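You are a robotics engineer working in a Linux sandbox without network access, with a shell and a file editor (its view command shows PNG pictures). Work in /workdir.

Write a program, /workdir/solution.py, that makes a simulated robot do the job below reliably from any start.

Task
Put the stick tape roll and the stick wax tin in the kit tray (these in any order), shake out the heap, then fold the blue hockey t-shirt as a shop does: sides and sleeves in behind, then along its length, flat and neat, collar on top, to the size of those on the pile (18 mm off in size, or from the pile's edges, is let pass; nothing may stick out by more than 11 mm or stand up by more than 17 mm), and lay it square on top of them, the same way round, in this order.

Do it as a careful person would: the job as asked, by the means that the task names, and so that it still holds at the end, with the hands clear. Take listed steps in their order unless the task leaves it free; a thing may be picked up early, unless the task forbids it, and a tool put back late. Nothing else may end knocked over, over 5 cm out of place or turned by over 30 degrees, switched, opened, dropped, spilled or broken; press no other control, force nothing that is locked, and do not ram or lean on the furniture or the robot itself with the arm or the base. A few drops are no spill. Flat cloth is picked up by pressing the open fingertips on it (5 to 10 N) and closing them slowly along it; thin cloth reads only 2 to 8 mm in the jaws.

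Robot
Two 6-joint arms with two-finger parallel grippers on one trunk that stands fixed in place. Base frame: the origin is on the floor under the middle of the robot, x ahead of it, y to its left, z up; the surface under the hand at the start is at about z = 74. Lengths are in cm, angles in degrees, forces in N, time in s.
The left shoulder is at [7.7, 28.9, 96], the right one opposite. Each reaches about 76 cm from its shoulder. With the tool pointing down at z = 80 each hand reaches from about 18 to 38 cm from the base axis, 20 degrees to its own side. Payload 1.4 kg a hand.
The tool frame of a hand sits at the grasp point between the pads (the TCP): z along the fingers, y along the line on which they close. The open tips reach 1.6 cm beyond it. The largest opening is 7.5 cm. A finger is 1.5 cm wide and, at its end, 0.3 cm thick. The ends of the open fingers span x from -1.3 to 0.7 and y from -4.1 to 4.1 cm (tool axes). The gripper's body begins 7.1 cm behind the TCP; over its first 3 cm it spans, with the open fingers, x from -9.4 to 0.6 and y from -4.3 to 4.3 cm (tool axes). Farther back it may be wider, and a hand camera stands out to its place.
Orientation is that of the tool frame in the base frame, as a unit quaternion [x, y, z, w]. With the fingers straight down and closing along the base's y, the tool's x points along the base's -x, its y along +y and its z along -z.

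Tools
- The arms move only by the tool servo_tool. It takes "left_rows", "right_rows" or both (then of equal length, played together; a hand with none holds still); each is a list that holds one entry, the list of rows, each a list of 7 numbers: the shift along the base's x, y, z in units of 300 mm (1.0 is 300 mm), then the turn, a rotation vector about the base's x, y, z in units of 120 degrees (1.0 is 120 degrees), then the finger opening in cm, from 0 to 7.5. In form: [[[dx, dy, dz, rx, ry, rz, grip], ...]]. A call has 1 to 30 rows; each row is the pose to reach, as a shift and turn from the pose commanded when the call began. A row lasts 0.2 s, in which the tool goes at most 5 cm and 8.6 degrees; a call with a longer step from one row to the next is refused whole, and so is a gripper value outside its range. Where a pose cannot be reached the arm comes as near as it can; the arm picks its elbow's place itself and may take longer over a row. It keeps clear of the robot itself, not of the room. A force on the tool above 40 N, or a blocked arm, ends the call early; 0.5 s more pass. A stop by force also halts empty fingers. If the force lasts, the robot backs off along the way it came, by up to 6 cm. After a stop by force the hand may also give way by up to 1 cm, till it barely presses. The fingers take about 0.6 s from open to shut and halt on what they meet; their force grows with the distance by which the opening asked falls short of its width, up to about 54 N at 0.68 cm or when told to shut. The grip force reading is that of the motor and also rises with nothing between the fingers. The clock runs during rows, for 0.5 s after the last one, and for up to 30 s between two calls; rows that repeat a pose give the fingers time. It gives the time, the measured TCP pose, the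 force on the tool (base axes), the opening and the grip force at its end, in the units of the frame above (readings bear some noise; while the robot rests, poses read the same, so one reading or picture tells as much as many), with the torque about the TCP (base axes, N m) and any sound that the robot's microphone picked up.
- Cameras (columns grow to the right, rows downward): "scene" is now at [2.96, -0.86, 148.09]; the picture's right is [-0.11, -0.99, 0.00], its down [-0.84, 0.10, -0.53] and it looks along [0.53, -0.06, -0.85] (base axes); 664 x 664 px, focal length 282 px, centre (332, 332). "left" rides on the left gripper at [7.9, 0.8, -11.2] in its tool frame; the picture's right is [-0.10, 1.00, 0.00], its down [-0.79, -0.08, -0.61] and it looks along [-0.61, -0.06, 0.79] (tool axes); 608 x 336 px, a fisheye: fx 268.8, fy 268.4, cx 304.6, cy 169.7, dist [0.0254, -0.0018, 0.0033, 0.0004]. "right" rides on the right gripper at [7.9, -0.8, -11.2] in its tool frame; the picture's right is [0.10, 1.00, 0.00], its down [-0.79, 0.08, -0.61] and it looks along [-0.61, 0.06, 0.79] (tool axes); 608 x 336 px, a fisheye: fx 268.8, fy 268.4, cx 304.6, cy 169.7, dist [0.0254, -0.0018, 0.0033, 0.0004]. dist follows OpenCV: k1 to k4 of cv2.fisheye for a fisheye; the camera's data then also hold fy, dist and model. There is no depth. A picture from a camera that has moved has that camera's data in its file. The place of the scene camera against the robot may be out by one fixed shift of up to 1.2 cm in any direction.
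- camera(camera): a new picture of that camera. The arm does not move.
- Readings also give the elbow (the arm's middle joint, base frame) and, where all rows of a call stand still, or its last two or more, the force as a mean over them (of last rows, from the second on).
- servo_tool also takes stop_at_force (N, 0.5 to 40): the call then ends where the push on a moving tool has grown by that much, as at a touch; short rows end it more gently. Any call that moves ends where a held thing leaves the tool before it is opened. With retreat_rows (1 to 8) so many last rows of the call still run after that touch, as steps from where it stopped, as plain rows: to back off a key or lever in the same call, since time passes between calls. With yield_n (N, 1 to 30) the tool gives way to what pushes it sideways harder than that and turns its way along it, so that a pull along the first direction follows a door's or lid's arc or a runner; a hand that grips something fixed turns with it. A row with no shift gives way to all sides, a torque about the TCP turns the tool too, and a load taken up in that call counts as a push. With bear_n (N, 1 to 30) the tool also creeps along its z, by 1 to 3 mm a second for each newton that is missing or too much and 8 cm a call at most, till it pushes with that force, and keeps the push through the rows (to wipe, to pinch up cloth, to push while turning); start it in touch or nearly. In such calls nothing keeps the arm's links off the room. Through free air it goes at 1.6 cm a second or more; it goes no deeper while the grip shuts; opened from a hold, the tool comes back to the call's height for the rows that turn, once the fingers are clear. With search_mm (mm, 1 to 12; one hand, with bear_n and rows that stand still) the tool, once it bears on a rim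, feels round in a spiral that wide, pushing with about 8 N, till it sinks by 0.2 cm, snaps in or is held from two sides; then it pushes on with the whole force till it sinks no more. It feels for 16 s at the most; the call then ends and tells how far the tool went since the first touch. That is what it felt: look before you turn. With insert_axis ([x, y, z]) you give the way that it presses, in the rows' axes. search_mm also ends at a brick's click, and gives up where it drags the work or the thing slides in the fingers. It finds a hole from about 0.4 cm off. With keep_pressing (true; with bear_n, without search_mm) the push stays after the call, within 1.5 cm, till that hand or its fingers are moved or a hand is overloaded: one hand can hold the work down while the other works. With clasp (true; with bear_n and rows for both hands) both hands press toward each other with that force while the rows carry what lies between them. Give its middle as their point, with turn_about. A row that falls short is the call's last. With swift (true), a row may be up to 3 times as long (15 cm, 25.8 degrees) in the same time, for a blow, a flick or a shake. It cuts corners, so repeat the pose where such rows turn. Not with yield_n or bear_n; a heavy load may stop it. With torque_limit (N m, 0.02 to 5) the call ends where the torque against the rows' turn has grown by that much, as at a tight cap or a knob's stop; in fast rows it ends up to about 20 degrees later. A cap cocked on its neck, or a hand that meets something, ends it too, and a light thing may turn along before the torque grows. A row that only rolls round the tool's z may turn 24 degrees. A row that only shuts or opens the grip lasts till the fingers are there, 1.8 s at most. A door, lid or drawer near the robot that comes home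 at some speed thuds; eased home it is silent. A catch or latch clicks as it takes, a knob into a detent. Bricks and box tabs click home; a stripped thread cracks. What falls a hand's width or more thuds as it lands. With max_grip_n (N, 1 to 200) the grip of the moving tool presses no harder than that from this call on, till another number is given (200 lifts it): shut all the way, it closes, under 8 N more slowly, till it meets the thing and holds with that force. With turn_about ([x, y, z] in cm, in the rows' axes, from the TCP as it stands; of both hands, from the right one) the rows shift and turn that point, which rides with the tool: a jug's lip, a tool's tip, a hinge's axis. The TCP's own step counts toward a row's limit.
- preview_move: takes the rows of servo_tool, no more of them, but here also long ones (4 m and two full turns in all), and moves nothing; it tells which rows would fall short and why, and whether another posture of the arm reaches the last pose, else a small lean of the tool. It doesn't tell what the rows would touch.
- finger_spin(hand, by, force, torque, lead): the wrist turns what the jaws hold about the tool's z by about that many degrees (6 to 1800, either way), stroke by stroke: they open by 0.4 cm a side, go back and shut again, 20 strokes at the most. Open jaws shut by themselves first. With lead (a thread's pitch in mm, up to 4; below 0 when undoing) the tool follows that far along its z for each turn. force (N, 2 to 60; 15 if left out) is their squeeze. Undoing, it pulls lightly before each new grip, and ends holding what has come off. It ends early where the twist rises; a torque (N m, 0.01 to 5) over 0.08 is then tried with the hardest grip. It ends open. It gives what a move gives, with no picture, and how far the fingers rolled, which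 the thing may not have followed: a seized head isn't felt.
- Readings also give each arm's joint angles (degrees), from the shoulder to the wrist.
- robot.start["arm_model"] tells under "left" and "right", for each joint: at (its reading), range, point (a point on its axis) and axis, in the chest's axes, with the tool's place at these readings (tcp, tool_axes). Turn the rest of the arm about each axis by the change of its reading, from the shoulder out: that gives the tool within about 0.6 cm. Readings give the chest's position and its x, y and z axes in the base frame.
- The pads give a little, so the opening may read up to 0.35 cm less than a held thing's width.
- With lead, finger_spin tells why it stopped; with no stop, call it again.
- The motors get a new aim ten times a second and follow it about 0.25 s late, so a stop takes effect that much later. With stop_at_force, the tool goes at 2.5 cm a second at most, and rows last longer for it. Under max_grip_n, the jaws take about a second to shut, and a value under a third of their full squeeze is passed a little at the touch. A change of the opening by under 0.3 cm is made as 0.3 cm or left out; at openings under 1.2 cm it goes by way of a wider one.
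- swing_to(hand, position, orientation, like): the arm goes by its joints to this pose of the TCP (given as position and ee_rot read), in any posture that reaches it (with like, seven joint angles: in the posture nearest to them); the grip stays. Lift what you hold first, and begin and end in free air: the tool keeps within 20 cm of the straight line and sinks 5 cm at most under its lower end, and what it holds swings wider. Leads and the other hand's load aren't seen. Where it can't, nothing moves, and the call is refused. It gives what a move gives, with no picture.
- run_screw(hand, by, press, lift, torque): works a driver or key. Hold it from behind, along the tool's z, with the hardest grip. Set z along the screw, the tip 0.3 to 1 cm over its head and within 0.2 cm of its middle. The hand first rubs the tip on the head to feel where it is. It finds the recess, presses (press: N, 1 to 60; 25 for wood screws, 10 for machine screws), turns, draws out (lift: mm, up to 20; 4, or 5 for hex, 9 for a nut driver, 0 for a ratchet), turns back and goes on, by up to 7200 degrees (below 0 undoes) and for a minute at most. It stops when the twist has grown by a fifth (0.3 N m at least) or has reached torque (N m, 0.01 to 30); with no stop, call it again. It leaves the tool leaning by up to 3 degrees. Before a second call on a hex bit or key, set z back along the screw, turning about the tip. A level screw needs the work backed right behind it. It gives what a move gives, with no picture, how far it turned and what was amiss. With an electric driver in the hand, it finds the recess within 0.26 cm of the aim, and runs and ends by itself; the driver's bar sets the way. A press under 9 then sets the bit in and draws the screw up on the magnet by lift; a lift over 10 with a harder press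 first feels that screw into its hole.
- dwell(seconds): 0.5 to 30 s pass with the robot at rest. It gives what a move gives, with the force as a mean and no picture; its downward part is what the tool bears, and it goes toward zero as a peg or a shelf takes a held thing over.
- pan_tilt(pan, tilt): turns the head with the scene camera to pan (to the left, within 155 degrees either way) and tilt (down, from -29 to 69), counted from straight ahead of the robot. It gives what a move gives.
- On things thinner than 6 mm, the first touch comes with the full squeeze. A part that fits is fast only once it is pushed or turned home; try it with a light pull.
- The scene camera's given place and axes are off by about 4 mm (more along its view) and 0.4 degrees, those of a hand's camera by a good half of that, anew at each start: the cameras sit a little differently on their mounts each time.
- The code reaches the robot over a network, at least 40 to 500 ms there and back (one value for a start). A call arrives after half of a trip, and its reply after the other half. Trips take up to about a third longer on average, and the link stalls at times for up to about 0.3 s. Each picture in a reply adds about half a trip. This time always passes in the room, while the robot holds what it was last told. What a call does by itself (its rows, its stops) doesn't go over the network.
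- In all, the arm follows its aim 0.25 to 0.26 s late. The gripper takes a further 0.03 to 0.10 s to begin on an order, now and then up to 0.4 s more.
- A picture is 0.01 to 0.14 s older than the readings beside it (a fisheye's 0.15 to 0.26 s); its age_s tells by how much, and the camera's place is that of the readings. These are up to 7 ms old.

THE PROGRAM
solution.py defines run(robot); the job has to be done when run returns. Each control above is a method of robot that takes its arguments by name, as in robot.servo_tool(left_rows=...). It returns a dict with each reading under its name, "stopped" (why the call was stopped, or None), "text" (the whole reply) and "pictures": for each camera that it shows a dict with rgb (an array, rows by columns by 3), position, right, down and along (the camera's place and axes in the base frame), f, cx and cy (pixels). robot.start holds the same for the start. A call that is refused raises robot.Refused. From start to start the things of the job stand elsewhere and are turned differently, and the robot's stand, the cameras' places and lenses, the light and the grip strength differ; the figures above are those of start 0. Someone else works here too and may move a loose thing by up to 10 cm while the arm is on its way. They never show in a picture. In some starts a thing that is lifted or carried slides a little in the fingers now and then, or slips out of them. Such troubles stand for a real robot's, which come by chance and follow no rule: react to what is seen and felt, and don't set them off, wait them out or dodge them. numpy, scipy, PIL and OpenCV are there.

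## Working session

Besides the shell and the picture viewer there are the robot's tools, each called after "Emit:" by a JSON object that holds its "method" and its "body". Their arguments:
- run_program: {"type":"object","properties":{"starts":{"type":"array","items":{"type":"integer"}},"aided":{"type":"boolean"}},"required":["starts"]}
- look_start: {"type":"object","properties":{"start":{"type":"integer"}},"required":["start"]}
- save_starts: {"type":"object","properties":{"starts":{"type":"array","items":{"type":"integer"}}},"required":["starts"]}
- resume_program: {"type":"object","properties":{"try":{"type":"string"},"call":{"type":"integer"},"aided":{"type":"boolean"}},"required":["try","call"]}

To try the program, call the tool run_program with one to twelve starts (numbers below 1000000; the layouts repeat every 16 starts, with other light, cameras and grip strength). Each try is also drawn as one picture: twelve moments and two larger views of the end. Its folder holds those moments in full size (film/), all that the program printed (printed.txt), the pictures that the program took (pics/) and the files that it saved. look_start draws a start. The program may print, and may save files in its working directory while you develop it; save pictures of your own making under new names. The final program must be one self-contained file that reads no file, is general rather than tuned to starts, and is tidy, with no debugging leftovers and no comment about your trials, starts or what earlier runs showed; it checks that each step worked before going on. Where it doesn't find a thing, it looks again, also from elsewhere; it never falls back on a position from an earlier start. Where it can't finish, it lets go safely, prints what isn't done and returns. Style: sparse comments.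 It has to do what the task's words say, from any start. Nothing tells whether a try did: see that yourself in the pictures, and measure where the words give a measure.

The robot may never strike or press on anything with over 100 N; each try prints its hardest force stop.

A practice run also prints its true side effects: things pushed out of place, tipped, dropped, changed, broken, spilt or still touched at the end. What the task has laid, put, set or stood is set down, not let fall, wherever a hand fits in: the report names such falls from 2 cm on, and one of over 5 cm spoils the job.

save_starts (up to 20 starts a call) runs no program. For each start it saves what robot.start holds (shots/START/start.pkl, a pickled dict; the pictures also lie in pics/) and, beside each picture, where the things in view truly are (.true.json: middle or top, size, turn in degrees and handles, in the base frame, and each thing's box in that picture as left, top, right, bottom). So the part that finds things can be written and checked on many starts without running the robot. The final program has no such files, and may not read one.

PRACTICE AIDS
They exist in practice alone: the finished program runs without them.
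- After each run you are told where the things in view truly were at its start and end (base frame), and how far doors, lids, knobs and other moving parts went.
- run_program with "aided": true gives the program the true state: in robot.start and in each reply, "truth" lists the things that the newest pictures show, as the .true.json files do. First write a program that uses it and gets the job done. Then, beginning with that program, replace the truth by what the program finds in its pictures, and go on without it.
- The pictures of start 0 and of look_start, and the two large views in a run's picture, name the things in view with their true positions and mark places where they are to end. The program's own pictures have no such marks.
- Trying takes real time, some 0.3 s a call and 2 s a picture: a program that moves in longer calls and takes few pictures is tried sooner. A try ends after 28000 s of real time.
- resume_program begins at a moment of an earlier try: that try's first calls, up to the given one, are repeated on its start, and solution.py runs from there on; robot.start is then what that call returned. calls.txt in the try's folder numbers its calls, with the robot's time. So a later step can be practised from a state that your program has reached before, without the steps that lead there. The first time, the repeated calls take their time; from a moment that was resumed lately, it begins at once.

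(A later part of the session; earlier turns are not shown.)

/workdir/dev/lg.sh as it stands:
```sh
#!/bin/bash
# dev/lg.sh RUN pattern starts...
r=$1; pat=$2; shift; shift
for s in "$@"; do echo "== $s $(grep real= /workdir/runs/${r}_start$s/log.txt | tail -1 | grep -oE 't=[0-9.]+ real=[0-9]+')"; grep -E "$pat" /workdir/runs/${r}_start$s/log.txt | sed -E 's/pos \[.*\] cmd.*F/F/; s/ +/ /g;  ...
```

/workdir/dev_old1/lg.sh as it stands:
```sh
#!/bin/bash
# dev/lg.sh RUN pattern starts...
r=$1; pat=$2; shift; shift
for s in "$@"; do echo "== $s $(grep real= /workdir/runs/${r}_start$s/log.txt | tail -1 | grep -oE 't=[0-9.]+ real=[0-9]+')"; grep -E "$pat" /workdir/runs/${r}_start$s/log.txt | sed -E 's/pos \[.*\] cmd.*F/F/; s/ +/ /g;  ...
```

```bash
cd /workdir; W=190 dev/lg.sh 020 '!|Error|Trouble|room|place|FIT|flap|first|STRIP|pull|HEM|sights|PACKET|TOW|TRIM|END|MARK|PTS (shirt|strip|packet|end|fail)|^ \[' 9 12 15 11
```

```text
== 9 t=249.1 real=1338
 PTS shirt t=51 hR(24.6,-33.9,74.2) hL(27.1,2.5,74.3) sL(66.3,9.0,74.3) sR(62.6,-45.7,74.3) nk(74.1,-19.0,74.2) top 74.7
FIT 0 [ 25.9 -15. ] -4.0 0.21
room [-2.5 -6.8] 22.7 3.07
 PTS shirt t=65 hR(22.8,-40.6,74.2) hL(25.7,-4.2,74.2) sL(63.7,1.9,74.2) sR(59.3,-52.6,74.1) nk(71.3,-26.2,74.2) top 75.1
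FIT 0 [ 23.6 -21.7] -4.25 0.35
place [25.2 -2.2] -1.0 5.07 (14, np.float64(2.1))
 flap left held 2.05 15.52 flap 6.0 wide -0.68 hem 2.95
 flap right held 33.82 21.93 flap 10.45 wide 0.18 hem 2.95
 flap left held 2.05 15.52 flap 5.5 wide -0.18 hem 1.85
 flap right held 33.82 21.93 flap 10.7 wide -0.07 hem 1.85
 PTS shirt t=114 hR(24.8,-21.4,74.2) hL(27.3,2.8,76.0) sL(62.9,0.3,76.7) sR(63.1,-30.7,74.2) nk(71.1,-2.7,74.2) top 77.7
FIT 1 [24.5 -2.3] -1.25 0.54
 first [10.9 11. 11.3 11.1 10.9 10.8 10.6 10.5 10.4 10. 10.6 11.5 12.4 12.9 13.3 7.9] {'left': np.float64(7.99), 'right': np.float64(8.6)}
 ! None [('left hand ', "row 3 (row 3: the arm would meet the robot's body; short by 0.3 cm and 5.0 degrees)")]
 ! None [('left hand ', "row 1 (row 1: the arm would meet the robot's body; short by 1.0 cm and 7.0 degrees)")]
 flap left held 3.75 14.9 flap 7.45 wide -2.05 hem 3.7
 flap right held 33.82 21.93 flap 10.5 wide 1.33 hem 3.7
 flap left held 3.75 14.9 flap 4.7 wide 0.7 hem 4.4
 flap right held 33.82 21.93 flap 11.55 wide 0.28 hem 4.4
MARK strip 109
 PTS strip t=164 hR(26.2,-6.5,75.7) hL(26.6,1.1,76.0) sL(63.7,3.1,75.3) sR(64.0,4.5,76.0) nk(70.9,-2.1,74.2) top 77.6
STRIP [24.8 -3.1] 3.57 45.96 
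 [[ -9.3 -9.6 -9.5 -9.4 -9.4 -9.4 -9.4 -10. -10. ]
 [ 9.8 9.8 9.5 9.2 8.9 8.7 9.1 10.3 10.8]] [[19.1 19.3 19. 18.6 18.3 18. 18.5 20.3 20.8]]
pull 10
 PTS strip t=177 hR(20.1,-6.4,67.9) hL(19.2,0.2,68.7) sL(53.2,2.9,75.2) sR(53.3,4.4,76.0) nk(61.2,-1.8,74.2) top 77.4
STRIP [25.7 -3.9] 6.53 35.48 
 [[ -9.2 -9.3 -9.4 -9.5 -9.5 -9.6 -9.8 -10.2 -10.3]
 [ 10. 9.6 9.2 8.8 8.2 9.5 10.1 10.5 10.9]] [[19.2 18.9 18.7 18.4 17.7 19.1 19.9 20.6 21.2]]
pull 2
MARK shoulders 128
HEM draw 13 [25.6 -3.6] [29.3 -0.8] 2.09 span 8.47 
 [[-9.5 -9.4 -9.4 -9.5 -9.6 -9.6 -9.7 -9.8 -9.8]
 [ 9.5 9.4 9.3 9.5 9.7 9.6 9.8 9.8 9.7]]
 sights left 7.4 1.0 [6.9 8.9]
 sights right 7.65 0.9 [ 7.4 -8.3]
 sights left 3.15 0.9 [2.8 8.7]
 sights right 2.7 1.2 [ 2.6 -8.4]
MARK packet 142
 PTS packet t=216 hR(26.2,-2.0,74.9) hL(26.2,1.8,74.8) sL(31.3,2.1,74.9) sR(34.5,-1.4,76.2) nk(22.1,-3.6,72.4) top 77.9
PACKET [45.5 -0.8] 181.22 (np.float64(24.61), 21.02) print 63.12 pile [ 52.5 -63.8] -3.24 
 [[-10.3 -10.1 -10.4 -10.5 -10.5 -10.6 -10.6 -10.9 -10.5]
 [ 10.2 10.4 10.3 10.3 10.5 10.7 10.6 10.8 10.5]]
 ! None [('right hand ', 'row 10 (row 10: joint 6 at its end (1 is at the shoulder); short by 0.2 cm and 4.0 degrees)')]
TOW 32 guess [-13.9 3.5] 45.33 seen [-13.9 3.5] 45.33 cover 0.0
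 ! None [('right hand ', "row 6 (row 6: the arm would meet the robot's body; short by 0.5 cm and 3.0 degrees)")]
TOW 15 guess [-13.8 -19.5] -141.36 seen [-13.8 -19.5] -141.36 cover 0.0
 ! None [('right hand ', "row 12 (row 12: the arm would meet the robot's body; short by 0.1 cm and 3.0 degrees)")]
TOW 7 guess [-23.8 -19. ] 12.19 seen [-23.8 -19. ] 12.19 cover -1.01
 ! None [('right hand ', "row 1 (row 1: the arm would meet the robot's body; short by 0.2 cm and 8.0 degrees)")]
TOW 0 guess [-31.2 -23.4] -3.5 seen [-31.2 -23.4] -3.5 cover -1.01
 ! None [('right hand ', "row 3 (row 3: the arm would meet the robot's body; short by 0.4 cm and 0.0 degrees)")]
 ! None [('right hand ', "row 1 (row 1: the arm would meet the robot's body; short by 3.7 cm and 0.0 degrees)")]
 PTS end t=252 hR(19.2,1.4,55.5) hL(22.3,-8.7,74.2) sL(21.5,-11.8,71.0) sR(23.9,-4.9,42.8) nk(22.3,-2.4,71.3) top 76.2
END [ 3.4 -51.8] 27.25 -1.01
 ! None [('right hand ', "row 1 (row 1: the arm would meet the robot's body; short by 3.5 cm and 0.0 degrees)")]
 raise Trouble('an arm did not get there')
<run_path>.Trouble: an arm did not get there
 PTS fail t=253 hR(19.6,2.6,55.9) hL(22.3,-8.7,74.2) sL(21.5,-11.8,71.0) sR(23.0,-4.1,42.8) nk(22.2,-2.4,71.3) top 76.2
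== 12 t=144.0 real=554
 PTS shirt t=54 hR(25.5,-34.7,74.2) hL(27.0,1.7,74.3) sL(66.0,9.3,74.3) sR(63.8,-45.5,74.3) nk(74.6,-18.5,74.2) top 74.7
FIT 0 [ 25.9 -16.4] -2.5 0.20
room [-2.3 -5.9] 36.03 2.53
 PTS shirt t=69 hR(23.8,-39.9,74.2) hL(25.5,-3.9,74.8) sL(63.0,4.1,74.3) sR(61.3,-50.5,74.1) nk(71.9,-23.6,74.2) top 75.6
FIT 0 [ 23.4 -22. ] -1.5 0.41
place [28. -4.] -8.0 20.77 (20, np.float64(5.42))
 flap left held 2.05 15.52 flap 4.2 wide 1.12 hem 4.15
 flap right held 33.82 21.93 flap 12.3 wide -1.67 hem 4.15
 flap left held 2.05 15.52 flap 4.45 wide 0.87 hem 3.6
 flap right held 33.82 21.93 flap 8.8 wide 1.83 hem 3.6
 PTS shirt t=113 hR(22.3,-23.3,74.1) hL(29.0,-2.5,76.1) sL(59.4,-4.2,77.5) sR(58.4,-38.7,74.2) nk(72.5,-13.3,74.2) top 78.5
FIT 1 [24.8 -5. ] -10.0 0.25
 first [ 7.6 8. 8.7 9.2 9.4 9.6 10.1 10.8 11.6 11.9 12.3 13.3 14.2 14.1 13.1 10.2] {'left': np.float64(10.59), 'right': np.float64(8.6)}
 raise Trouble('the cloth does not come up in the fingers')
<run_path>.Trouble: the cloth does not come up in the fingers
 PTS fail t=146 hR(23.7,-26.1,74.2) hL(28.6,-4.7,76.2) sL(59.1,-4.3,77.5) sR(58.5,-38.8,74.1) nk(72.3,-13.2,74.2) top 78.5
== 15 t=270.0 real=1500
 PTS shirt t=62 hR(19.0,-50.8,74.2) hL(20.3,-14.4,74.3) sL(59.3,-6.6,74.3) sR(57.3,-61.4,74.3) nk(68.0,-34.4,74.2) top 74.7
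FIT 0 [ 19. -32.1] -2.0 0.26
room [0. 0.] 10.02 10.02
place [28. -6.5] -9.0 28.41 (22, np.float64(3.3))
 flap left held 2.05 15.52 flap 5.4 wide -0.08 hem 4.5
 flap right held 33.82 21.93 flap 10.45 wide 0.18 hem 4.5
 flap left held 2.05 15.52 flap 4.55 wide 0.77 hem 3.2
 flap right held 33.82 21.93 flap 10.7 wide -0.07 hem 3.2
 PTS shirt t=110 hR(21.9,-24.9,74.2) hL(28.0,-3.0,76.1) sL(64.3,-12.2,77.2) sR(58.5,-40.5,74.2) nk(72.3,-14.9,74.2) top 77.3
FIT 1 [24.3 -6.3] -10.0 0.30
 first [ 9.3 9.4 9.5 9.7 9.8 10. 10.2 10.3 10.5 10.7 11. 11.2 11.4 11.4 11.6 8.9] {'left': np.float64(9.49), 'right': np.float64(8.99)}
 flap left held 6.68 16.15 flap 5.6 wide -0.45 hem 6.3
 flap right held 33.82 21.93 flap 10.8 wide 0.63 hem 6.3
 flap left held 6.68 16.15 flap 5.35 wide -0.2 hem 6.65
 flap right held 33.82 21.93 flap 11.2 wide 0.23 hem 6.65
MARK strip 94
 PTS strip t=151 hR(30.6,-11.7,77.4) hL(28.0,-4.3,76.1) sL(65.2,-8.0,76.2) sR(64.7,-11.7,78.1) nk(72.7,-12.3,74.2) top 78.5
STRIP [24.8 -8.1] -2.93 46.43 
 [[ -9.4 -10.1 -9.9 -9.9 -10. -10. -10. -10.5 -10.8]
 [ 9.7 9.7 9.8 9.8 10.1 10.3 10.3 10.3 10.5]] [[19.1 19.8 19.8 19.8 20.1 20.3 20.3 20.8 21.3]]
pull 16
 PTS strip t=165 hR(13.5,-11.8,67.8) hL(15.0,-3.9,68.6) sL(49.0,-7.2,76.2) sR(48.7,-10.9,78.0) nk(56.8,-11.2,74.2) top 78.5
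STRIP [21.4 -8.1] -2.71 34.32 
 [[-10. -10.1 -10.2 -10.1 -9.9 -10.2 -10.6 -10.7 -11. ]
 [ 10. 9.9 10.1 10.2 10.4 10.3 10.5 10.6 10.8]] [[20. 20.1 20.3 20.3 20.3 20.6 21. 21.3 21.8]]
pull 0
MARK shoulders 112
HEM draw 13 [20.1 -8.1] [24.3 -6.3] -4.74 span 8.87 
 [[-10.1 -10.2 -10. -10.1 -10.2 -10.3 -10.4 -10.3 -10.4]
 [ 10. 10.2 10.1 10.2 10.1 10.3 10.4 10.3 10.5]]
 sights left 6.05 1.2 [7.2 9. ]
 sights right 7.3 0.3 [ 7. -9.3]
 sights left 3.65 1.1 [4.3 9.1]
 sights right 3.8 0.9 [ 2.8 -8.7]
MARK packet 126
 PTS packet t=207 hR(21.5,-9.0,74.9) hL(23.0,-2.6,75.1) sL(29.6,-4.1,74.5) sR(33.4,-12.1,76.6) nk(19.1,-7.7,74.2) top 78.1
PACKET [42.3 -7.3] 177.66 (np.float64(24.07), 23.02) print 58.75 pile [ 36.6 -80.6] 10.85 
 [[-10.8 -10.7 -11.1 -11.5 -11.6 -11.8 -11.9 -11.9 -11.5]
 [ 10.8 10.9 11. 11.3 11.7 11.8 11.8 11.9 11.5]]
 ! None [('right hand ', "row 12 (row 12: the arm would meet the robot's body; short by 0.1 cm and 7.0 degrees)")]
TOW 32 guess [ 1.8 -7.6] -21.98 seen [ 1.8 -7.6] -21.98 cover 0.0
 ! None [('right hand ', "row 1 (row 1: the arm would meet the robot's body; short by 0.2 cm and 8.0 degrees)")]
TOW 15 guess [-30.3 -11.5] -127.89 seen [-30.3 -11.5] -127.89 cover 0.0
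 ! None [('right hand ', "row 1 (row 1: the arm would meet the robot's body; short by 0.1 cm and 8.0 degrees)")]
TOW 7 guess [-22.6 -14.1] -16.01 seen [-22.6 -14.1] -16.01 cover 0.0
 ! None [('right hand ', "row 1 (row 1: the arm would meet the robot's body; short by 0.9 cm and 6.0 degrees)")]
TOW 0 guess [-30.3 -18.1] -3.5 seen [-30.3 -18.1] -3.5 cover 0.0
 PTS end t=280 hR(29.2,-20.6,74.9) hL(23.4,-17.8,74.8) sL(26.6,-11.3,74.5) sR(34.9,-9.5,76.5) nk(26.8,-21.2,74.8) top 80.4
END [-30.3 -18.1] -15.5 0.0
== 11 t=278.4 real=1405
 PTS shirt t=58 hR(24.6,-39.3,74.2) hL(25.7,-2.8,74.3) sL(64.6,5.2,74.3) sR(62.9,-49.7,74.3) nk(73.5,-22.5,74.2) top 74.7
FIT 0 [ 25.3 -21.1] -2.0 0.24
room [-1.1 -3. ] 4.16 1.26
place [26.2 -2.5] -4.0 5.29 (16, np.float64(2.79))
 flap left held 2.05 15.52 flap 7.5 wide -2.18 hem 2.6
 flap right held 33.82 21.93 flap 9.2 wide 1.43 hem 2.6
 flap left held 2.05 15.52 flap 4.75 wide 0.57 hem 1.7
 flap right held 33.82 21.93 flap 11.05 wide -0.42 hem 1.7
 PTS shirt t=100 hR(24.3,-18.8,74.2) hL(29.2,4.8,75.1) sL(65.1,-3.4,76.5) sR(62.3,-32.2,74.2) nk(72.7,-5.0,74.2) top 77.4
FIT 1 [26.4 -0.9] -7.0 0.64
 first [ 8.6 11.1 10.7 10.6 9.8 9.4 8.6 8.5 8.3 7.8 8.8 9.7 10.3 10.9 11.2 7.3] {'left': np.float64(8.39), 'right': np.float64(10.24)}
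 ! None [('left hand ', "row 3 (row 3: the arm would meet the robot's body; short by 0.5 cm and 0.0 degrees)")]
 ! None [('left hand ', "row 1 (row 1: the arm would meet the robot's body; short by 0.0 cm and 0.0 degrees)")]
 ! None [('left hand ', "row 1 (row 1: the arm would meet the robot's body; short by 0.0 cm and 0.0 degrees)")]
 ! None [('left hand ', "row 1 (row 1: the arm would meet the robot's body; short by 0.0 cm and 0.0 degrees)")]
 flap left held 1.83 15.44 flap 8.2 wide -2.66 hem 2.2
 flap right held 33.82 21.93 flap 9.75 wide 0.43 hem 2.2
 flap left held 1.83 15.44 flap 5.3 wide 0.24 hem 2.25
 flap right held 33.82 21.93 flap 10.0 wide 0.18 hem 2.25
MARK strip 96
 PTS strip t=150 hR(25.7,-11.7,74.7) hL(29.1,4.5,75.2) sL(66.0,-3.4,76.4) sR(61.8,-9.8,77.4) nk(72.6,-5.6,74.2) top 78.4
STRIP [27.2 -2.3] -6.57 44.63 
 [[-10.8 -10.8 -10.5 -10.5 -10.5 -10. -9.7 -10. -10.3]
 [ 11.8 11.4 10.4 9.6 9.4 8.8 9.7 10.7 11.2]] [[22.6 22.2 21. 20.2 19.9 18.9 19.4 20.7 21.5]]
pull 14
 PTS strip t=167 hR(22.3,-6.4,64.1) hL(20.6,5.0,66.2) sL(52.2,-1.9,76.4) sR(47.8,-8.6,77.0) nk(59.4,-4.2,74.2) top 78.2
STRIP [26.7 -2.1] -5.9 32.39 
 [[-10. -10. -10.2 -10.1 -10. -10.2 -10.6 -10.3 -10.7]
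 [ 10.5 10.2 10.2 9.8 9.4 10. 10.3 10.6 11.1]] [[20.5 20.2 20.4 19.9 19.4 20.1 20.8 20.9 21.8]]
pull 0
MARK shoulders 115
HEM draw 15 [25.6 -1.8] [29.5 -3.3] -6.24 span 8.88 
 [[-10.9 -10.6 -10.4 -10.5 -10.6 -10.6 -10.4 -10.5 -10.3]
 [ 10.6 10.8 10.7 10.6 10.4 10.3 10.5 10.4 10.4]]
 sights left 5.8 2.0 [7. 8.9]
 sights right 5.15 2.7 [ 6.9 -9.1]
 sights left 3.2 2.3 [4.5 8.8]
 sights right 3.25 2.3 [ 5. -9.4]
MARK packet 129
 PTS packet t=213 hR(26.6,-8.6,74.6) hL(27.6,1.2,74.7) sL(34.0,-3.1,75.3) sR(34.1,-9.7,74.8) nk(26.9,-0.6,76.6) top 79.7
PACKET [47.3 -6.2] 164.35 (np.float64(22.48), 21.88) print 55.94 pile [ 40.2 -61.2] -2.25 
 [[-11.1 -11.1 -10.8 -10.8 -10.3 -10.2 -9.8 -9.5 -9.5]
 [ 10. 10.4 11.1 11.4 12. 12.3 12.2 11.2 1.7]]
 ! None [('right hand ', 'row 8 (row 8: joint 6 at its end (1 is at the shoulder); short by 0.4 cm and 10.0 degrees)')]
TOW 32 guess [ 0.7 -6.5] 29.38 seen [ 0.7 -6.5] 29.38 cover 0.0
 ! None [('right hand ', "row 5 (row 5: the arm would meet the robot's body; short by 0.5 cm and 2.0 degrees)")]
TOW 15 guess [-13.5 -18.4] -13.34 seen [-13.5 -18.4] -13.34 cover 0.0
 ! None [('right hand ', "row 2 (row 2: the arm would meet the robot's body; short by 0.8 cm and 9.0 degrees)")]
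TOW 7 guess [-20.9 -18.2] 122.23 seen [-20.9 -18.2] 122.23 cover -1.01
 ! None [('right hand ', "row 25 (row 25: the arm would meet the robot's body; short by 0.4 cm and 3.0 degrees)")]
TOW 0 guess [-26.5 -25.9] -3.5 seen [-26.5 -25.9] -3.5 cover -1.01
 ! stopped in row 4 (right hand): the arm was blocked (arm near the robot's body); the commanded pose is now the measured one []
 ! None [('right hand ', "row 1 (row 1: the arm would meet the robot's body; short by 1.5 cm and 0.0 degrees)")]
 PTS end t=282 hR(26.1,15.1,1.5) hL(35.5,-4.6,1.9) sL(21.6,-11.8,0.1) sR(27.3,8.2,4.8) nk(23.4,-17.4,3.4) top 8.1
END [ 5.9 -53.3] 24.0 -1.01
 ! None [('right hand ', "row 1 (row 1: the arm would meet the robot's body; short by 2.8 cm and 0.0 degrees)")]
 raise Trouble('an arm did not get there')
<run_path>.Trouble: an arm did not get there
 PTS fail t=284 hR(26.1,15.1,1.5) hL(35.5,-4.6,1.9) sL(21.6,-11.8,0.1) sR(27.3,8.2,4.8) nk(23.4,-17.4,3.4) top 8.1
```

View /workdir/runs/020_start9/film.png

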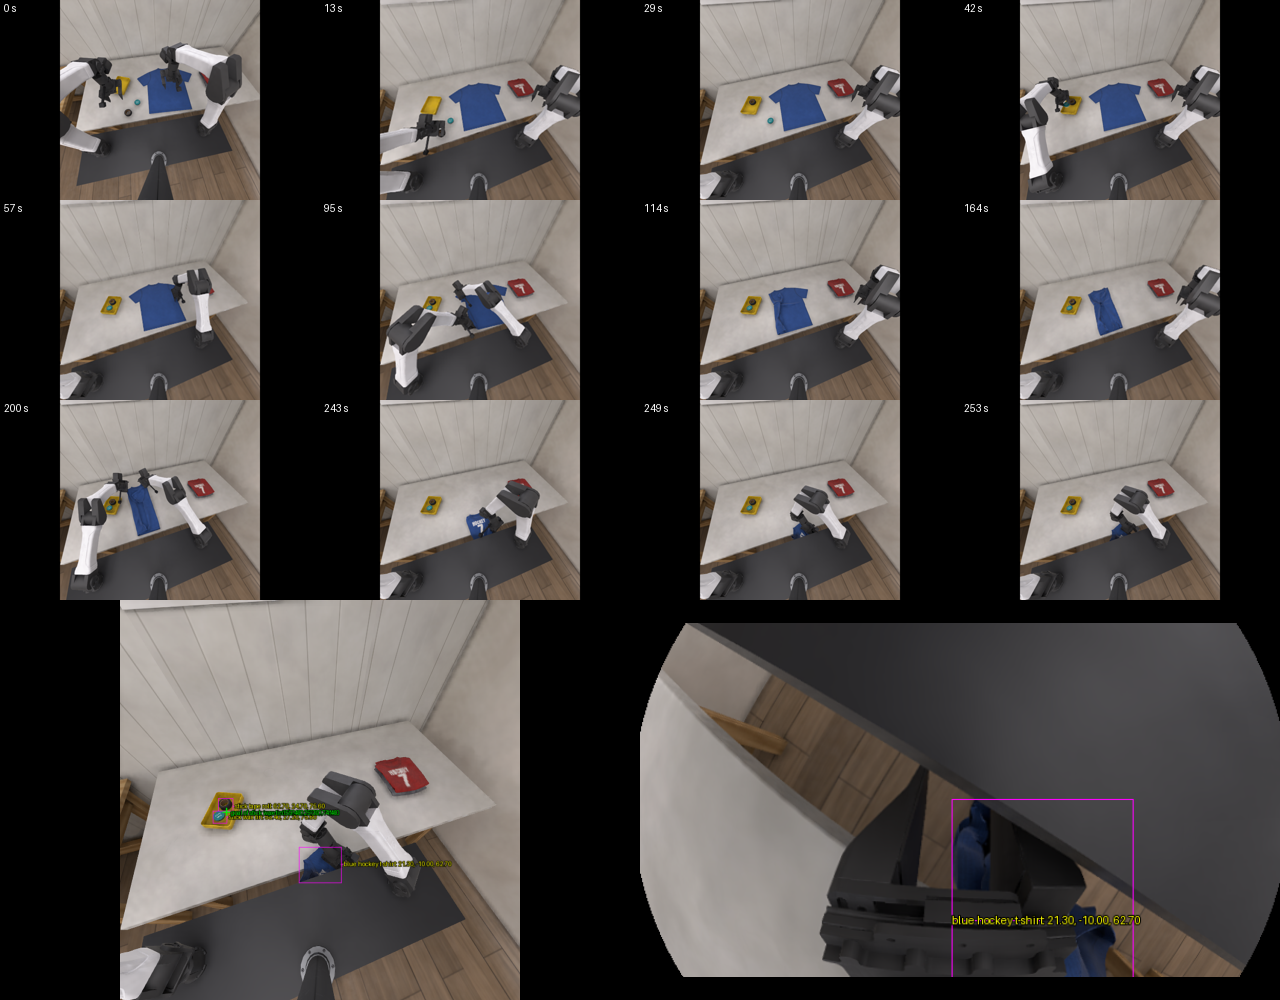

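```bash
cd /workdir; ls dev_old2; diff dev_old2/tow.py dev/tow.py; cat runs/020_start12/log.txt | tail -40 | cut -c1-220
```

```text
all.py
common.py
dbg.py
e1.py
e2.py
e3.py
e4.py
e5.py
e6.py
e7.py
fitcol.py
fitcol2.py
fitcol3.py
fitcol4.py
fitcol5.py
fold.py
lib.py
matplotlib_free.py
mock.py
moves.py
probe.py
show.py
t_things.py
t_vis.py
things.py
util.py
vis.py
    off aim [0.7 0.3 0.7]
closed   t=96.9 real=327 right tip [58.2  1.7 75.1] cmd [58.2  1.7 75.1] F [-4.7, -4.2, 6.5] w 0.15 gf 52.2 
  PTS drawn t=100 hR(22.9,-21.7,74.2) hL(33.1,10.6,77.3) sL(64.1,12.5,77.8) sR(58.3,-38.9,74.2) nk(72.5,-13.5,74.2) top 83.1
  PTS held t=102 hR(23.0,-21.5,74.2) hL(32.4,0.8,76.3) sL(61.8,-3.0,78.4) sR(58.4,-38.8,74.2) nk(72.5,-13.3,74.2) top 79.5
  flap left held 2.05 15.52 flap 4.2 wide 1.12 hem 4.15
  flap right held 33.82 21.93 flap 12.3 wide -1.67 hem 4.15
  flap left held 2.05 15.52 flap 4.45 wide 0.87 hem 3.6
  flap right held 33.82 21.93 flap 8.8 wide 1.83 hem 3.6
  PTS shirt t=113 hR(22.3,-23.3,74.1) hL(29.0,-2.5,76.1) sL(59.4,-4.2,77.5) sR(58.4,-38.7,74.2) nk(72.5,-13.3,74.2) top 78.5
FIT 1 [24.8 -5. ] -10.0 0.2533033
   first [ 7.6  8.   8.7  9.2  9.4  9.6 10.1 10.8 11.6 11.9 12.3 13.3 14.2 14.1 13.1 10.2] {'left': np.float64(10.599999999999987), 'right': np.float64(8.6)}
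  outline left at [ 27.3 -22.4] was [ 0.4 -0.9] now [ 0.1 -2.6] misfit 0.07 pitch 29.0 yaw -75.0
touch    t=122.6 real=437 left tip [ 27.3 -24.2  75.3] cmd [ 27.3 -24.3  75.3] F [-1.4, 5.2, 6.4] w 2.43 gf 0.0 
    off aim [ 0.3 -0.7  0.3]
closed   t=125.0 real=451 left tip [ 27.5 -24.8  75.3] cmd [ 27.5 -24.8  75.3] F [-0.6, 1.5, 8.3] w 0.0 gf 40.3 
  outline left at [ 27.7 -21.9] was [-0.1 -1.9] now [-0.3 -1.1] misfit 0.11 pitch 29.0 yaw -75.0
touch    t=131.1 real=483 left tip [ 27.2 -22.8  75.4] cmd [ 27.2 -22.8  75.4] F [-2.3, 3.3, 3.9] w 3.19 gf 0.0 
    off aim [ 0.  -0.3 -0.3]
closed   t=134.0 real=499 left tip [ 27.4 -23.7  75.3] cmd [ 27.4 -23.7  75.3] F [-1.9, 5.0, 7.2] w 0.0 gf 39.7 
  outline left at [ 28.  -21.5] was [-0.2 -1.4] now [ 0.2 -1.1] misfit 0.09 pitch 24.0 yaw -65.0
touch    t=140.5 real=535 left tip [ 27.8 -21.7  75.2] cmd [ 27.8 -21.7  75.2] F [-1.4, 5.0, 7.5] w 3.8 gf 0.0 
    off aim [-0.2  0.2 -0.6]
closed   t=144.0 real=554 left tip [ 28.1 -22.3  75.1] cmd [ 28.  -22.3  75.1] F [-0.3, -0.4, 11.4] w 0.0 gf 39.8 
Traceback (most recent call last):
  File "solution.py", line 1405, in run
    F = mark(A, 'strip', fold_sides(A))
                         ~~~~~~~~~~^^^
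  File "solution.py", line 1182, in fold_sides
    fold_side(A, F, mask, -1, second_aim(view, F, 1))
    ~~~~~~~~~^^^^^^^^^^^^^^^^^^^^^^^^^^^^^^^^^^^^^^^^
  File "solution.py", line 1147, in fold_side
    held = take_side(A, F, mask, s)
  File "solution.py", line 1109, in take_side
    held = {'left': pinch(A, 'left', corner, F.yaw + s * 25, F.u - 2 * s * F.v, mask, slack=50)}
                    ~~~~~^^^^^^^^^^^^^^^^^^^^^^^^^^^^^^^^^^^^^^^^^^^^^^^^^^^^^^^^^^^^^^^^^^^^^^
  File "solution.py", line 957, in pinch
    raise Trouble('the cloth does not come up in the fingers')
<run_path>.Trouble: the cloth does not come up in the fingers

  PTS fail t=146 hR(23.7,-26.1,74.2) hL(28.6,-4.7,76.2) sL(59.1,-4.3,77.5) sR(58.5,-38.8,74.1) nk(72.3,-13.2,74.2) top 78.5diff: dev_old2/tow.py: No such file or directory
```

```bash
cd /workdir; cat dev/show.py dev/v2.py dev/fin.py dev/util.py dev/all.py; ls runs/020_start12/pics | tail -30
```

```text
import sys
exec(open('/workdir/dev/all.py').read())
from util import *
import os
cols=int(sys.argv[1]); ims=[];labs=[]
box=eval(os.environ.get('BOX','(15,85,-65,15)')); res=float(os.environ.get('RES',0.25)); skip=int(os.environ.get('SKIP',1)); only=os.environ.get('ONLY','')
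w=int((box[3]-box[2])/res)
for d in sys.argv[2:]:
    fs=[f for f in sorted(glob.glob(d+'/pics/*.png')) if '/000_' not in f and only in f.split('/')[-1]][skip:] if os.path.isdir(d) else [d]
    if 'PICK' in os.environ: fs=[fs[i] for i in eval(os.environ['PICK']) if -len(fs)<=i<len(fs)]
    for f in fs:
        p=load(f)
        if 'scene' in f and 'RAW' in os.environ:
            x0,y0,x1,y1=eval(os.environ['RAW']); im=cv2.resize(p['rgb'][y0:y1,x0:x1],(w,w*(y1-y0)//(x1-x0)),interpolation=cv2.INTER_CUBIC)
        else:
            im=plan_view(p,z=float(os.environ.get('Z',74.3)),box=box,res=res) if 'scene' in f else cv2.resize(p['rgb'],(w,w*336//608),interpolation=cv2.INTER_AREA)
        ims.append(im); labs.append(f.split('start')[-1].split('/')[0]+' '+f.split('/')[-1][:-4])
    while os.path.isdir(d) and len(ims)%cols and 'FLOW' not in os.environ: ims.append(np.zeros((2,2,3),np.uint8)); labs.append('')
sheet(ims,cols,'/workdir/v/a.png',labs)
"""python3 dev/v2.py cols files..."""
import sys; sys.path.insert(0,'/workdir/dev')
from util import *
import os
fs=[g for f in sys.argv[2:] for g in sorted(glob.glob(f if f.endswith('png') else 'runs/'+f.split(':')[0]+'/pics/'+f.split(':')[1]+'*.png'))]
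k=float(os.environ.get('K',0.8))
sheet([cv2.resize(load(f)['rgb'][:270,50:560],None,fx=k,fy=k,interpolation=cv2.INTER_AREA if k<1 else cv2.INTER_CUBIC) for f in fs],int(sys.argv[1]),'/workdir/v/b.png',[f.split('start')[1].split('/')[0]+' '+f.split('/')[-1][:-4] for f in fs])
"""python3 dev/fin.py run_dirs... : last scene pictures round the pile, raw zoom and plan"""
import sys
exec(open('/workdir/dev/all.py').read())
ims=[];labs=[]
for d in sys.argv[1:]:
    fs=sorted(glob.glob(d+'/pics/*scene.png')); i=int(d.split('start')[-1].split('_')[0].strip('/'))
    P=find_pile(View(parked(i),arms=PARK))
    for f in [fs[k] for k in eval(os.environ.get('PICK','[-5,-4,-2,-1]'))]:
        p=load(f); V=View.__new__(View); V.pic=p
        a,b=np.meshgrid(np.arange(19,-19,-0.125),np.arange(19,-19,-0.125),indexing='ij')
        uv=V.pixel(P(a,b,float(os.environ.get('H',5.3)))).astype(np.float32)
        im=cv2.remap(p['rgb'],uv[...,0],uv[...,1],cv2.INTER_CUBIC)
        cv2.rectangle(im,(int(152-10.2*8),int(152-11.7*8)),(int(152+10.2*8),int(152+11.7*8)),(0,255,0),1)
        ims.append(im); labs.append(d.split('/')[-1][:3]+' '+str(i)+' '+f.split('/')[-1][:3])
sheet(ims,int(os.environ.get('COLS',4)),'/workdir/v/a.png',labs)
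import json, glob, sys, numpy as np, cv2
from PIL import Image
def load(path):
    d=json.load(open(path.replace('.png','.json')))
    d={k:(np.array(v) if isinstance(v,list) else v) for k,v in d.items()}
    d['rgb']=np.array(Image.open(path).convert('RGB'))
    return d
def sheet(ims, cols, path, labels=None, scale=1):
    h=max(i.shape[0] for i in ims); w=max(i.shape[1] for i in ims)
    rows=(len(ims)+cols-1)//cols
    W=np.zeros((rows*h,cols*w,3),np.uint8)
    for k,i in enumerate(ims):
        i=np.ascontiguousarray(i).copy()
        if i.ndim==2: i=np.dstack([i]*3)
        if labels: cv2.putText(i,str(labels[k]),(4,16),0,0.55,(255,0,255),2)
        W[k//cols*h:k//cols*h+i.shape[0],k%cols*w:k%cols*w+i.shape[1]]=i
    if scale!=1: W=cv2.resize(W,None,fx=scale,fy=scale,interpolation=cv2.INTER_AREA if scale<1 else cv2.INTER_CUBIC)
    Image.fromarray(W).save(path)
import os,sys
sys.path.insert(0,'/workdir/dev')
from util import *
__name__='lib'
for _f in os.environ.get('MODS','lib vis dbg').split():
    exec(compile(open(f'/workdir/dev/{_f}.py').read(),_f+'.py','exec'))
def hand_pose(pic,side):
    """tool pose from the camera's"""
    s=1 if side=='left' else -1
    C=np.array([[-0.10*s,1,0],[-0.79,-0.08*s,-0.61],[-0.61,-0.06*s,0.79]]).T
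    U,_,V=np.linalg.svd(C); C=U@V
    R=np.stack([pic['right'],pic['down'],pic['along']],1)@C.T
    return pic['position']-R@np.array([7.9,0.8*s,-11.2]),R
def truth0(i):
    return {t['name']:t for t in json.load(open(f'/workdir/shots/{i%16}/pics/000_scene.true.json'))['things']}
def plan_view(pic, z=TABLE, box=(10, 100, -105, 55), res=0.2):
    xs = np.arange(box[1], box[0], -res); ys = np.arange(box[3], box[2], -res)
    P = np.stack(np.broadcast_arrays(xs[:, None], ys[None, :], np.float64(z)), -1)
    V=View.__new__(View); V.pic=pic
    uv = V.pixel(P).astype(np.float32)
    return cv2.remap(pic['rgb'], uv[..., 0], uv[..., 1], cv2.INTER_CUBIC)
np.set_printoptions(precision=1,suppress=True,linewidth=180)
PARK={h:(xyz(base_of(h)+28*dirv(80*s),96),tool(80*s)) for h,s in SIDE.items()}
def parked(i): return load(sorted(glob.glob(f'/workdir/runs/00[45]_start{i%16}/pics/*scene.png'))[-1])
066_left.json
066_left.png
074_right.json
074_right.png
080_scene.json
080_scene.png
082_scene.json
082_scene.png
083_left.json
083_left.png
084_right.json
084_right.png
086_left.json
086_left.png
087_right.json
087_right.png
091_left.json
091_left.png
092_right.json
092_right.png
094_scene.json
094_scene.png
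097_left.json
097_left.png
104_left.json
104_left.png
111_left.json
111_left.png
117_scene.json
117_scene.png
```

```bash
cd /workdir; ls runs/018_start2 runs/020_start9 | head -40; grep -n "TOW\|PACKET\|TRIM\|END" runs/018_start2/log.txt | cut -c1-200;  grep -n "def trailing" -A3 runs/*/solution.py | head -30
```

```text
runs/018_start2:
calls.txt
film
film.png
log.txt
mark_135.pkl
pics
printed.txt
solution.py

runs/020_start9:
calls.txt
film
film.png
log.txt
mark_109.pkl
mark_128.pkl
mark_142.pkl
pics
printed.txt
solution.py
13:PACKET [43.3 -4.1] 179.42 (np.float64(23.26095272499948), 21.504656983871243) print 62.0 pile [ 43.4 -65.3] 16.86 
22:TOW 32 guess [16.9 27.1] 47.07 seen [18.8 28.6] 43.32 cover 0.89
25:TOW 15 guess [11.2 11.1] 16.77 seen [12.6 11.5] 19.14 cover 0.79
28:TOW 7 guess [5.4 4.7] 3.93 seen [6.  5.5] 0.31 cover 0.8
31:TOW 0 guess [ 0. -0.] 0.0 seen [0.3 1.8] 2.5 cover 0.91
32:TRIM [-0.7 -1.3] seen [-0.8  1.1] 0.19 cover 0.92
33:TRIM [ 0.7 -0.6] seen [-1.   0.3] 4.75 cover 0.93
35:END [-1.1  0.5] 4.12 0.95
runs/012_start1/solution.py:1214:    def trailing(P):
runs/012_start1/solution.py-1215-        return P.o - (trail - reach) * dirv(P.yaw + slant), P.yaw + slant
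runs/012_start1/solution.py-1216-
runs/012_start1/solution.py-1217-    def ground(points):
--
runs/012_start11/solution.py:1214:    def trailing(P):
runs/012_start11/solution.py-1215-        return P.o - (trail - reach) * dirv(P.yaw + slant), P.yaw + slant
runs/012_start11/solution.py-1216-
runs/012_start11/solution.py-1217-    def ground(points):
--
runs/012_start12/solution.py:1214:    def trailing(P):
runs/012_start12/solution.py-1215-        return P.o - (trail - reach) * dirv(P.yaw + slant), P.yaw + slant
runs/012_start12/solution.py-1216-
runs/012_start12/solution.py-1217-    def ground(points):
--
runs/012_start2/solution.py:1214:    def trailing(P):
runs/012_start2/solution.py-1215-        return P.o - (trail - reach) * dirv(P.yaw + slant), P.yaw + slant
runs/012_start2/solution.py-1216-
runs/012_start2/solution.py-1217-    def ground(points):
--
runs/013_start2/solution.py:1214:    def trailing(P):
runs/013_start2/solution.py-1215-        return P.o - (trail - reach) * dirv(P.yaw + slant), P.yaw + slant
runs/013_start2/solution.py-1216-
runs/013_start2/solution.py-1217-    def ground(points):
--
runs/013_start3/solution.py:1214:    def trailing(P):
runs/013_start3/solution.py-1215-        return P.o - (trail - reach) * dirv(P.yaw + slant), P.yaw + slant
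runs/013_start3/solution.py-1216-
runs/013_start3/solution.py-1217-    def ground(points):
--
```

```bash
cd /workdir; PICK="range(-14,0)" FLOW=1 ONLY=scene RES=0.22 BOX="(12,80,-48,24)" python3 dev/show.py 4 runs/020_start9; cp v/a.png v/a9.png; python3 dev/v2.py 3 020_start12:097 020_start12:104 020_start12:111
```

```text
(no output)
```

View /workdir/v/a9.png

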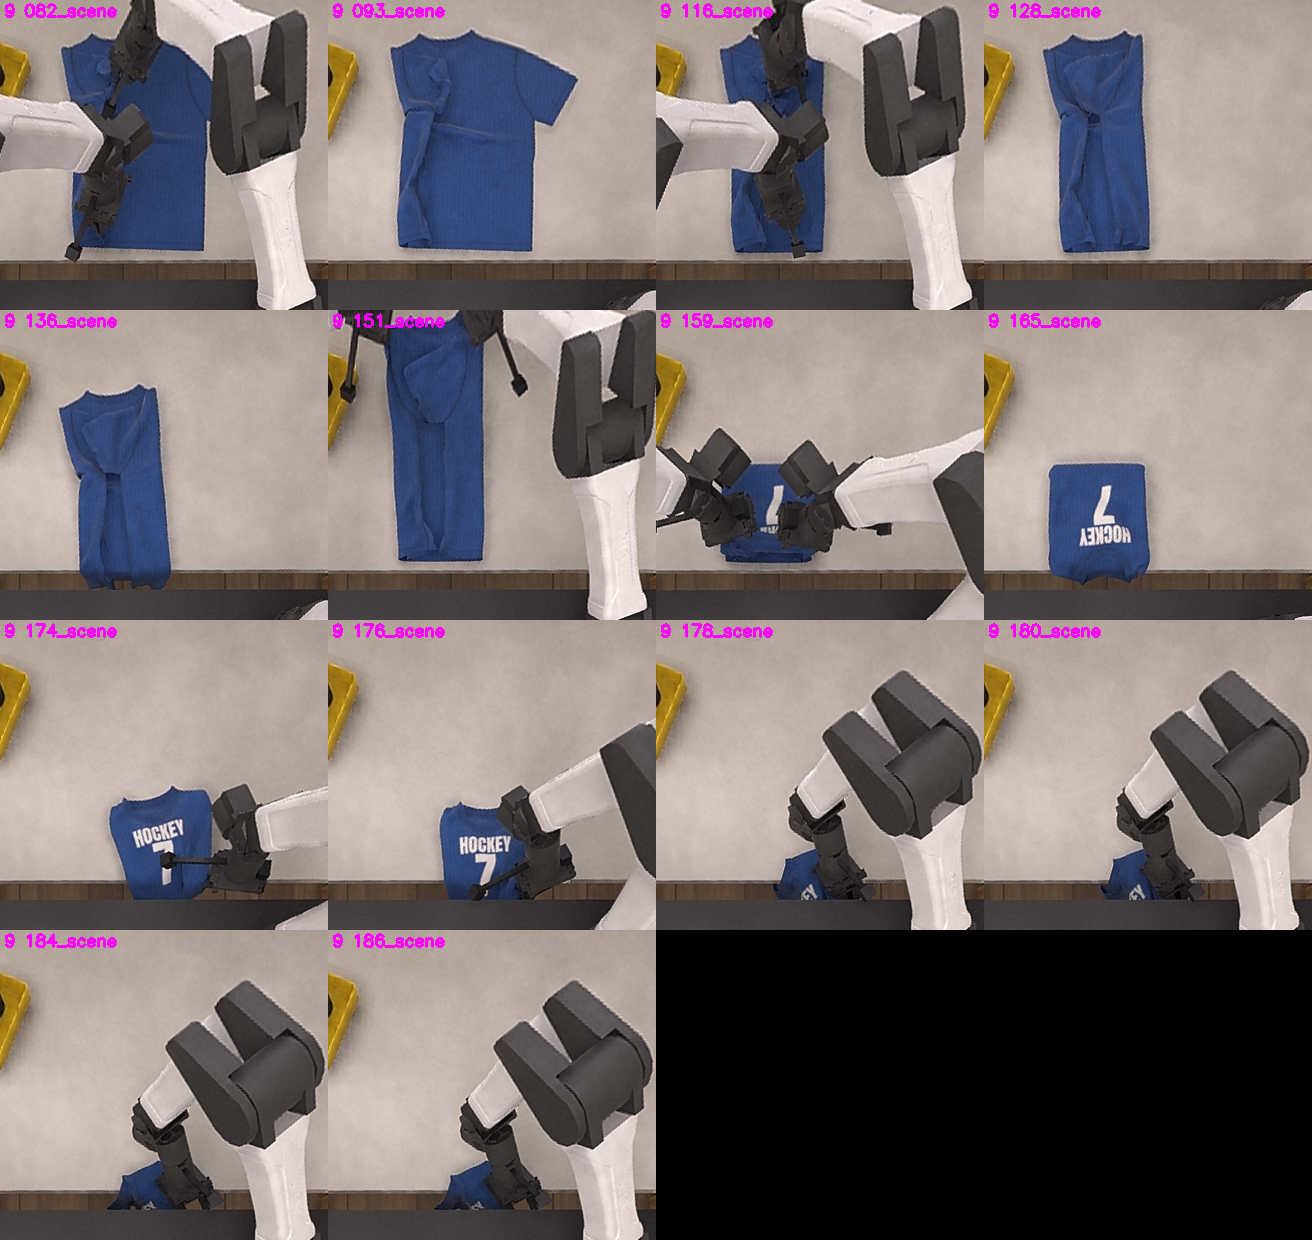

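View /workdir/v/b.png

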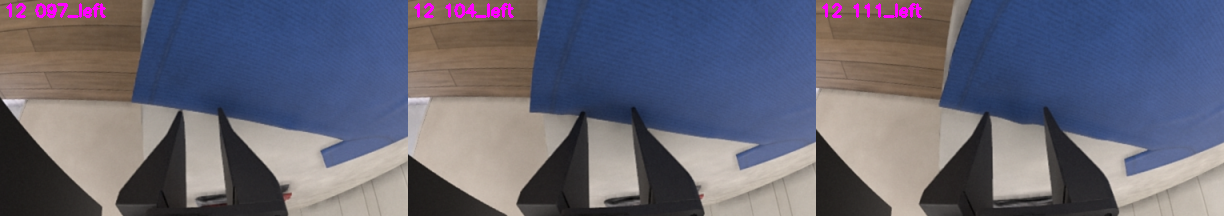

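```bash
cd /workdir; for r in 004 005 006 007 008 009 014 020; do for d in runs/${r}_start*; do echo $d $(stat -c %y $d/solution.py | cut -c12-19) $(stat -c %y $d/log.txt 2>/dev/null | cut -c12-19) $(stat -c %w $d/log.txt 2>/dev/null | cut -c12-19) $(stat -c %y $d/film.png | cut -c12-19); done; done; grep -n "def trailing" -A3 runs/018_start2/solution.py
```

```text
runs/004_start0 19:00:36 00:00:00
runs/004_start1 18:59:57 00:00:00
runs/004_start2 18:59:59 00:00:00
runs/004_start3 18:59:57 00:00:00
runs/004_start4 19:00:34 00:00:00
runs/004_start5 19:00:00 00:00:00
runs/004_start6 18:59:56 00:00:00
runs/004_start7 19:00:00 00:00:00
runs/005_start10 19:01:48 00:00:00
runs/005_start11 19:01:43 00:00:00
runs/005_start12 19:01:42 00:00:00
runs/005_start13 19:01:42 00:00:00
runs/005_start14 19:02:15 00:00:00
runs/005_start15 19:01:42 00:00:00
runs/005_start8 19:02:17 00:00:00
runs/005_start9 19:01:43 00:00:00
runs/006_start2 19:04:18 19:07:45 19:04:19 00:00:00
runs/006_start3 19:04:19 19:04:39 19:04:20 00:00:00
runs/006_start4 19:04:19 19:04:42 19:04:20 00:00:00
runs/006_start9 19:04:16 19:07:01 19:04:17 00:00:00
runs/007_start1 19:14:17 19:24:23 19:14:18 00:00:00
runs/007_start11 19:14:20 19:24:10 19:14:20 00:00:00
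runs/007_start15 19:14:19 19:22:08 19:14:20 00:00:00
runs/007_start2 19:14:20 19:22:07 19:14:21 00:00:00
runs/007_start4 19:14:18 19:21:24 19:14:19 00:00:00
runs/007_start9 19:14:19 19:21:45 19:14:20 00:00:00
runs/008_start0 19:50:32 20:08:30 19:50:32 00:00:00
runs/008_start1 19:49:49 20:18:04 19:49:50 00:00:00
runs/008_start10 19:48:17 20:01:19 19:48:18 00:00:00
runs/008_start11 19:48:17 20:18:54 19:48:18 00:00:00
runs/008_start13 19:50:15 20:24:44 19:50:16 00:00:00
runs/008_start15 19:48:18 20:11:51 19:48:19 00:00:00
runs/008_start18 19:48:17 20:16:04 19:48:18 00:00:00
runs/008_start2 19:48:18 20:15:05 19:48:19 00:00:00
runs/008_start3 19:49:53 20:16:53 19:49:54 00:00:00
runs/008_start5 19:50:52 20:28:11 19:50:53 00:00:00
runs/008_start6 19:50:20 20:08:14 19:50:21 00:00:00
runs/008_start8 19:48:18 20:26:34 19:48:19 00:00:00
runs/009_start1 20:37:16 20:39:51 20:37:17 00:00:00
runs/009_start11 20:37:17 20:52:48 20:37:18 00:00:00
runs/009_start18 20:37:16 20:54:26 20:37:16 00:00:00
runs/009_start2 20:37:15 20:50:18 20:37:16 00:00:00
runs/009_start27 20:37:16 20:55:20 20:37:17 00:00:00
runs/009_start8 20:37:15 20:51:25 20:37:16 00:00:00
runs/014_start1 22:48:39 23:14:48 22:48:40 00:00:00
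runs/014_start11 22:48:40 22:58:59 22:48:40 00:00:00
runs/014_start12 22:48:35 23:15:50 22:48:36 00:00:00
runs/014_start2 22:48:39 23:14:01 22:48:39 00:00:00
runs/020_start11 00:07:04 00:31:11 00:07:05 00:00:00
runs/020_start12 00:07:06 00:16:32 00:07:07 00:00:00
runs/020_start15 00:07:06 00:32:31 00:07:06 00:00:00
runs/020_start9 00:07:05 00:29:53 00:07:06 00:00:00
1291:    def trailing(P):
1292-        return P.o - (trail - reach) * dirv(P.yaw + slant), P.yaw + slant
1293-
1294-    def ground(points):
```

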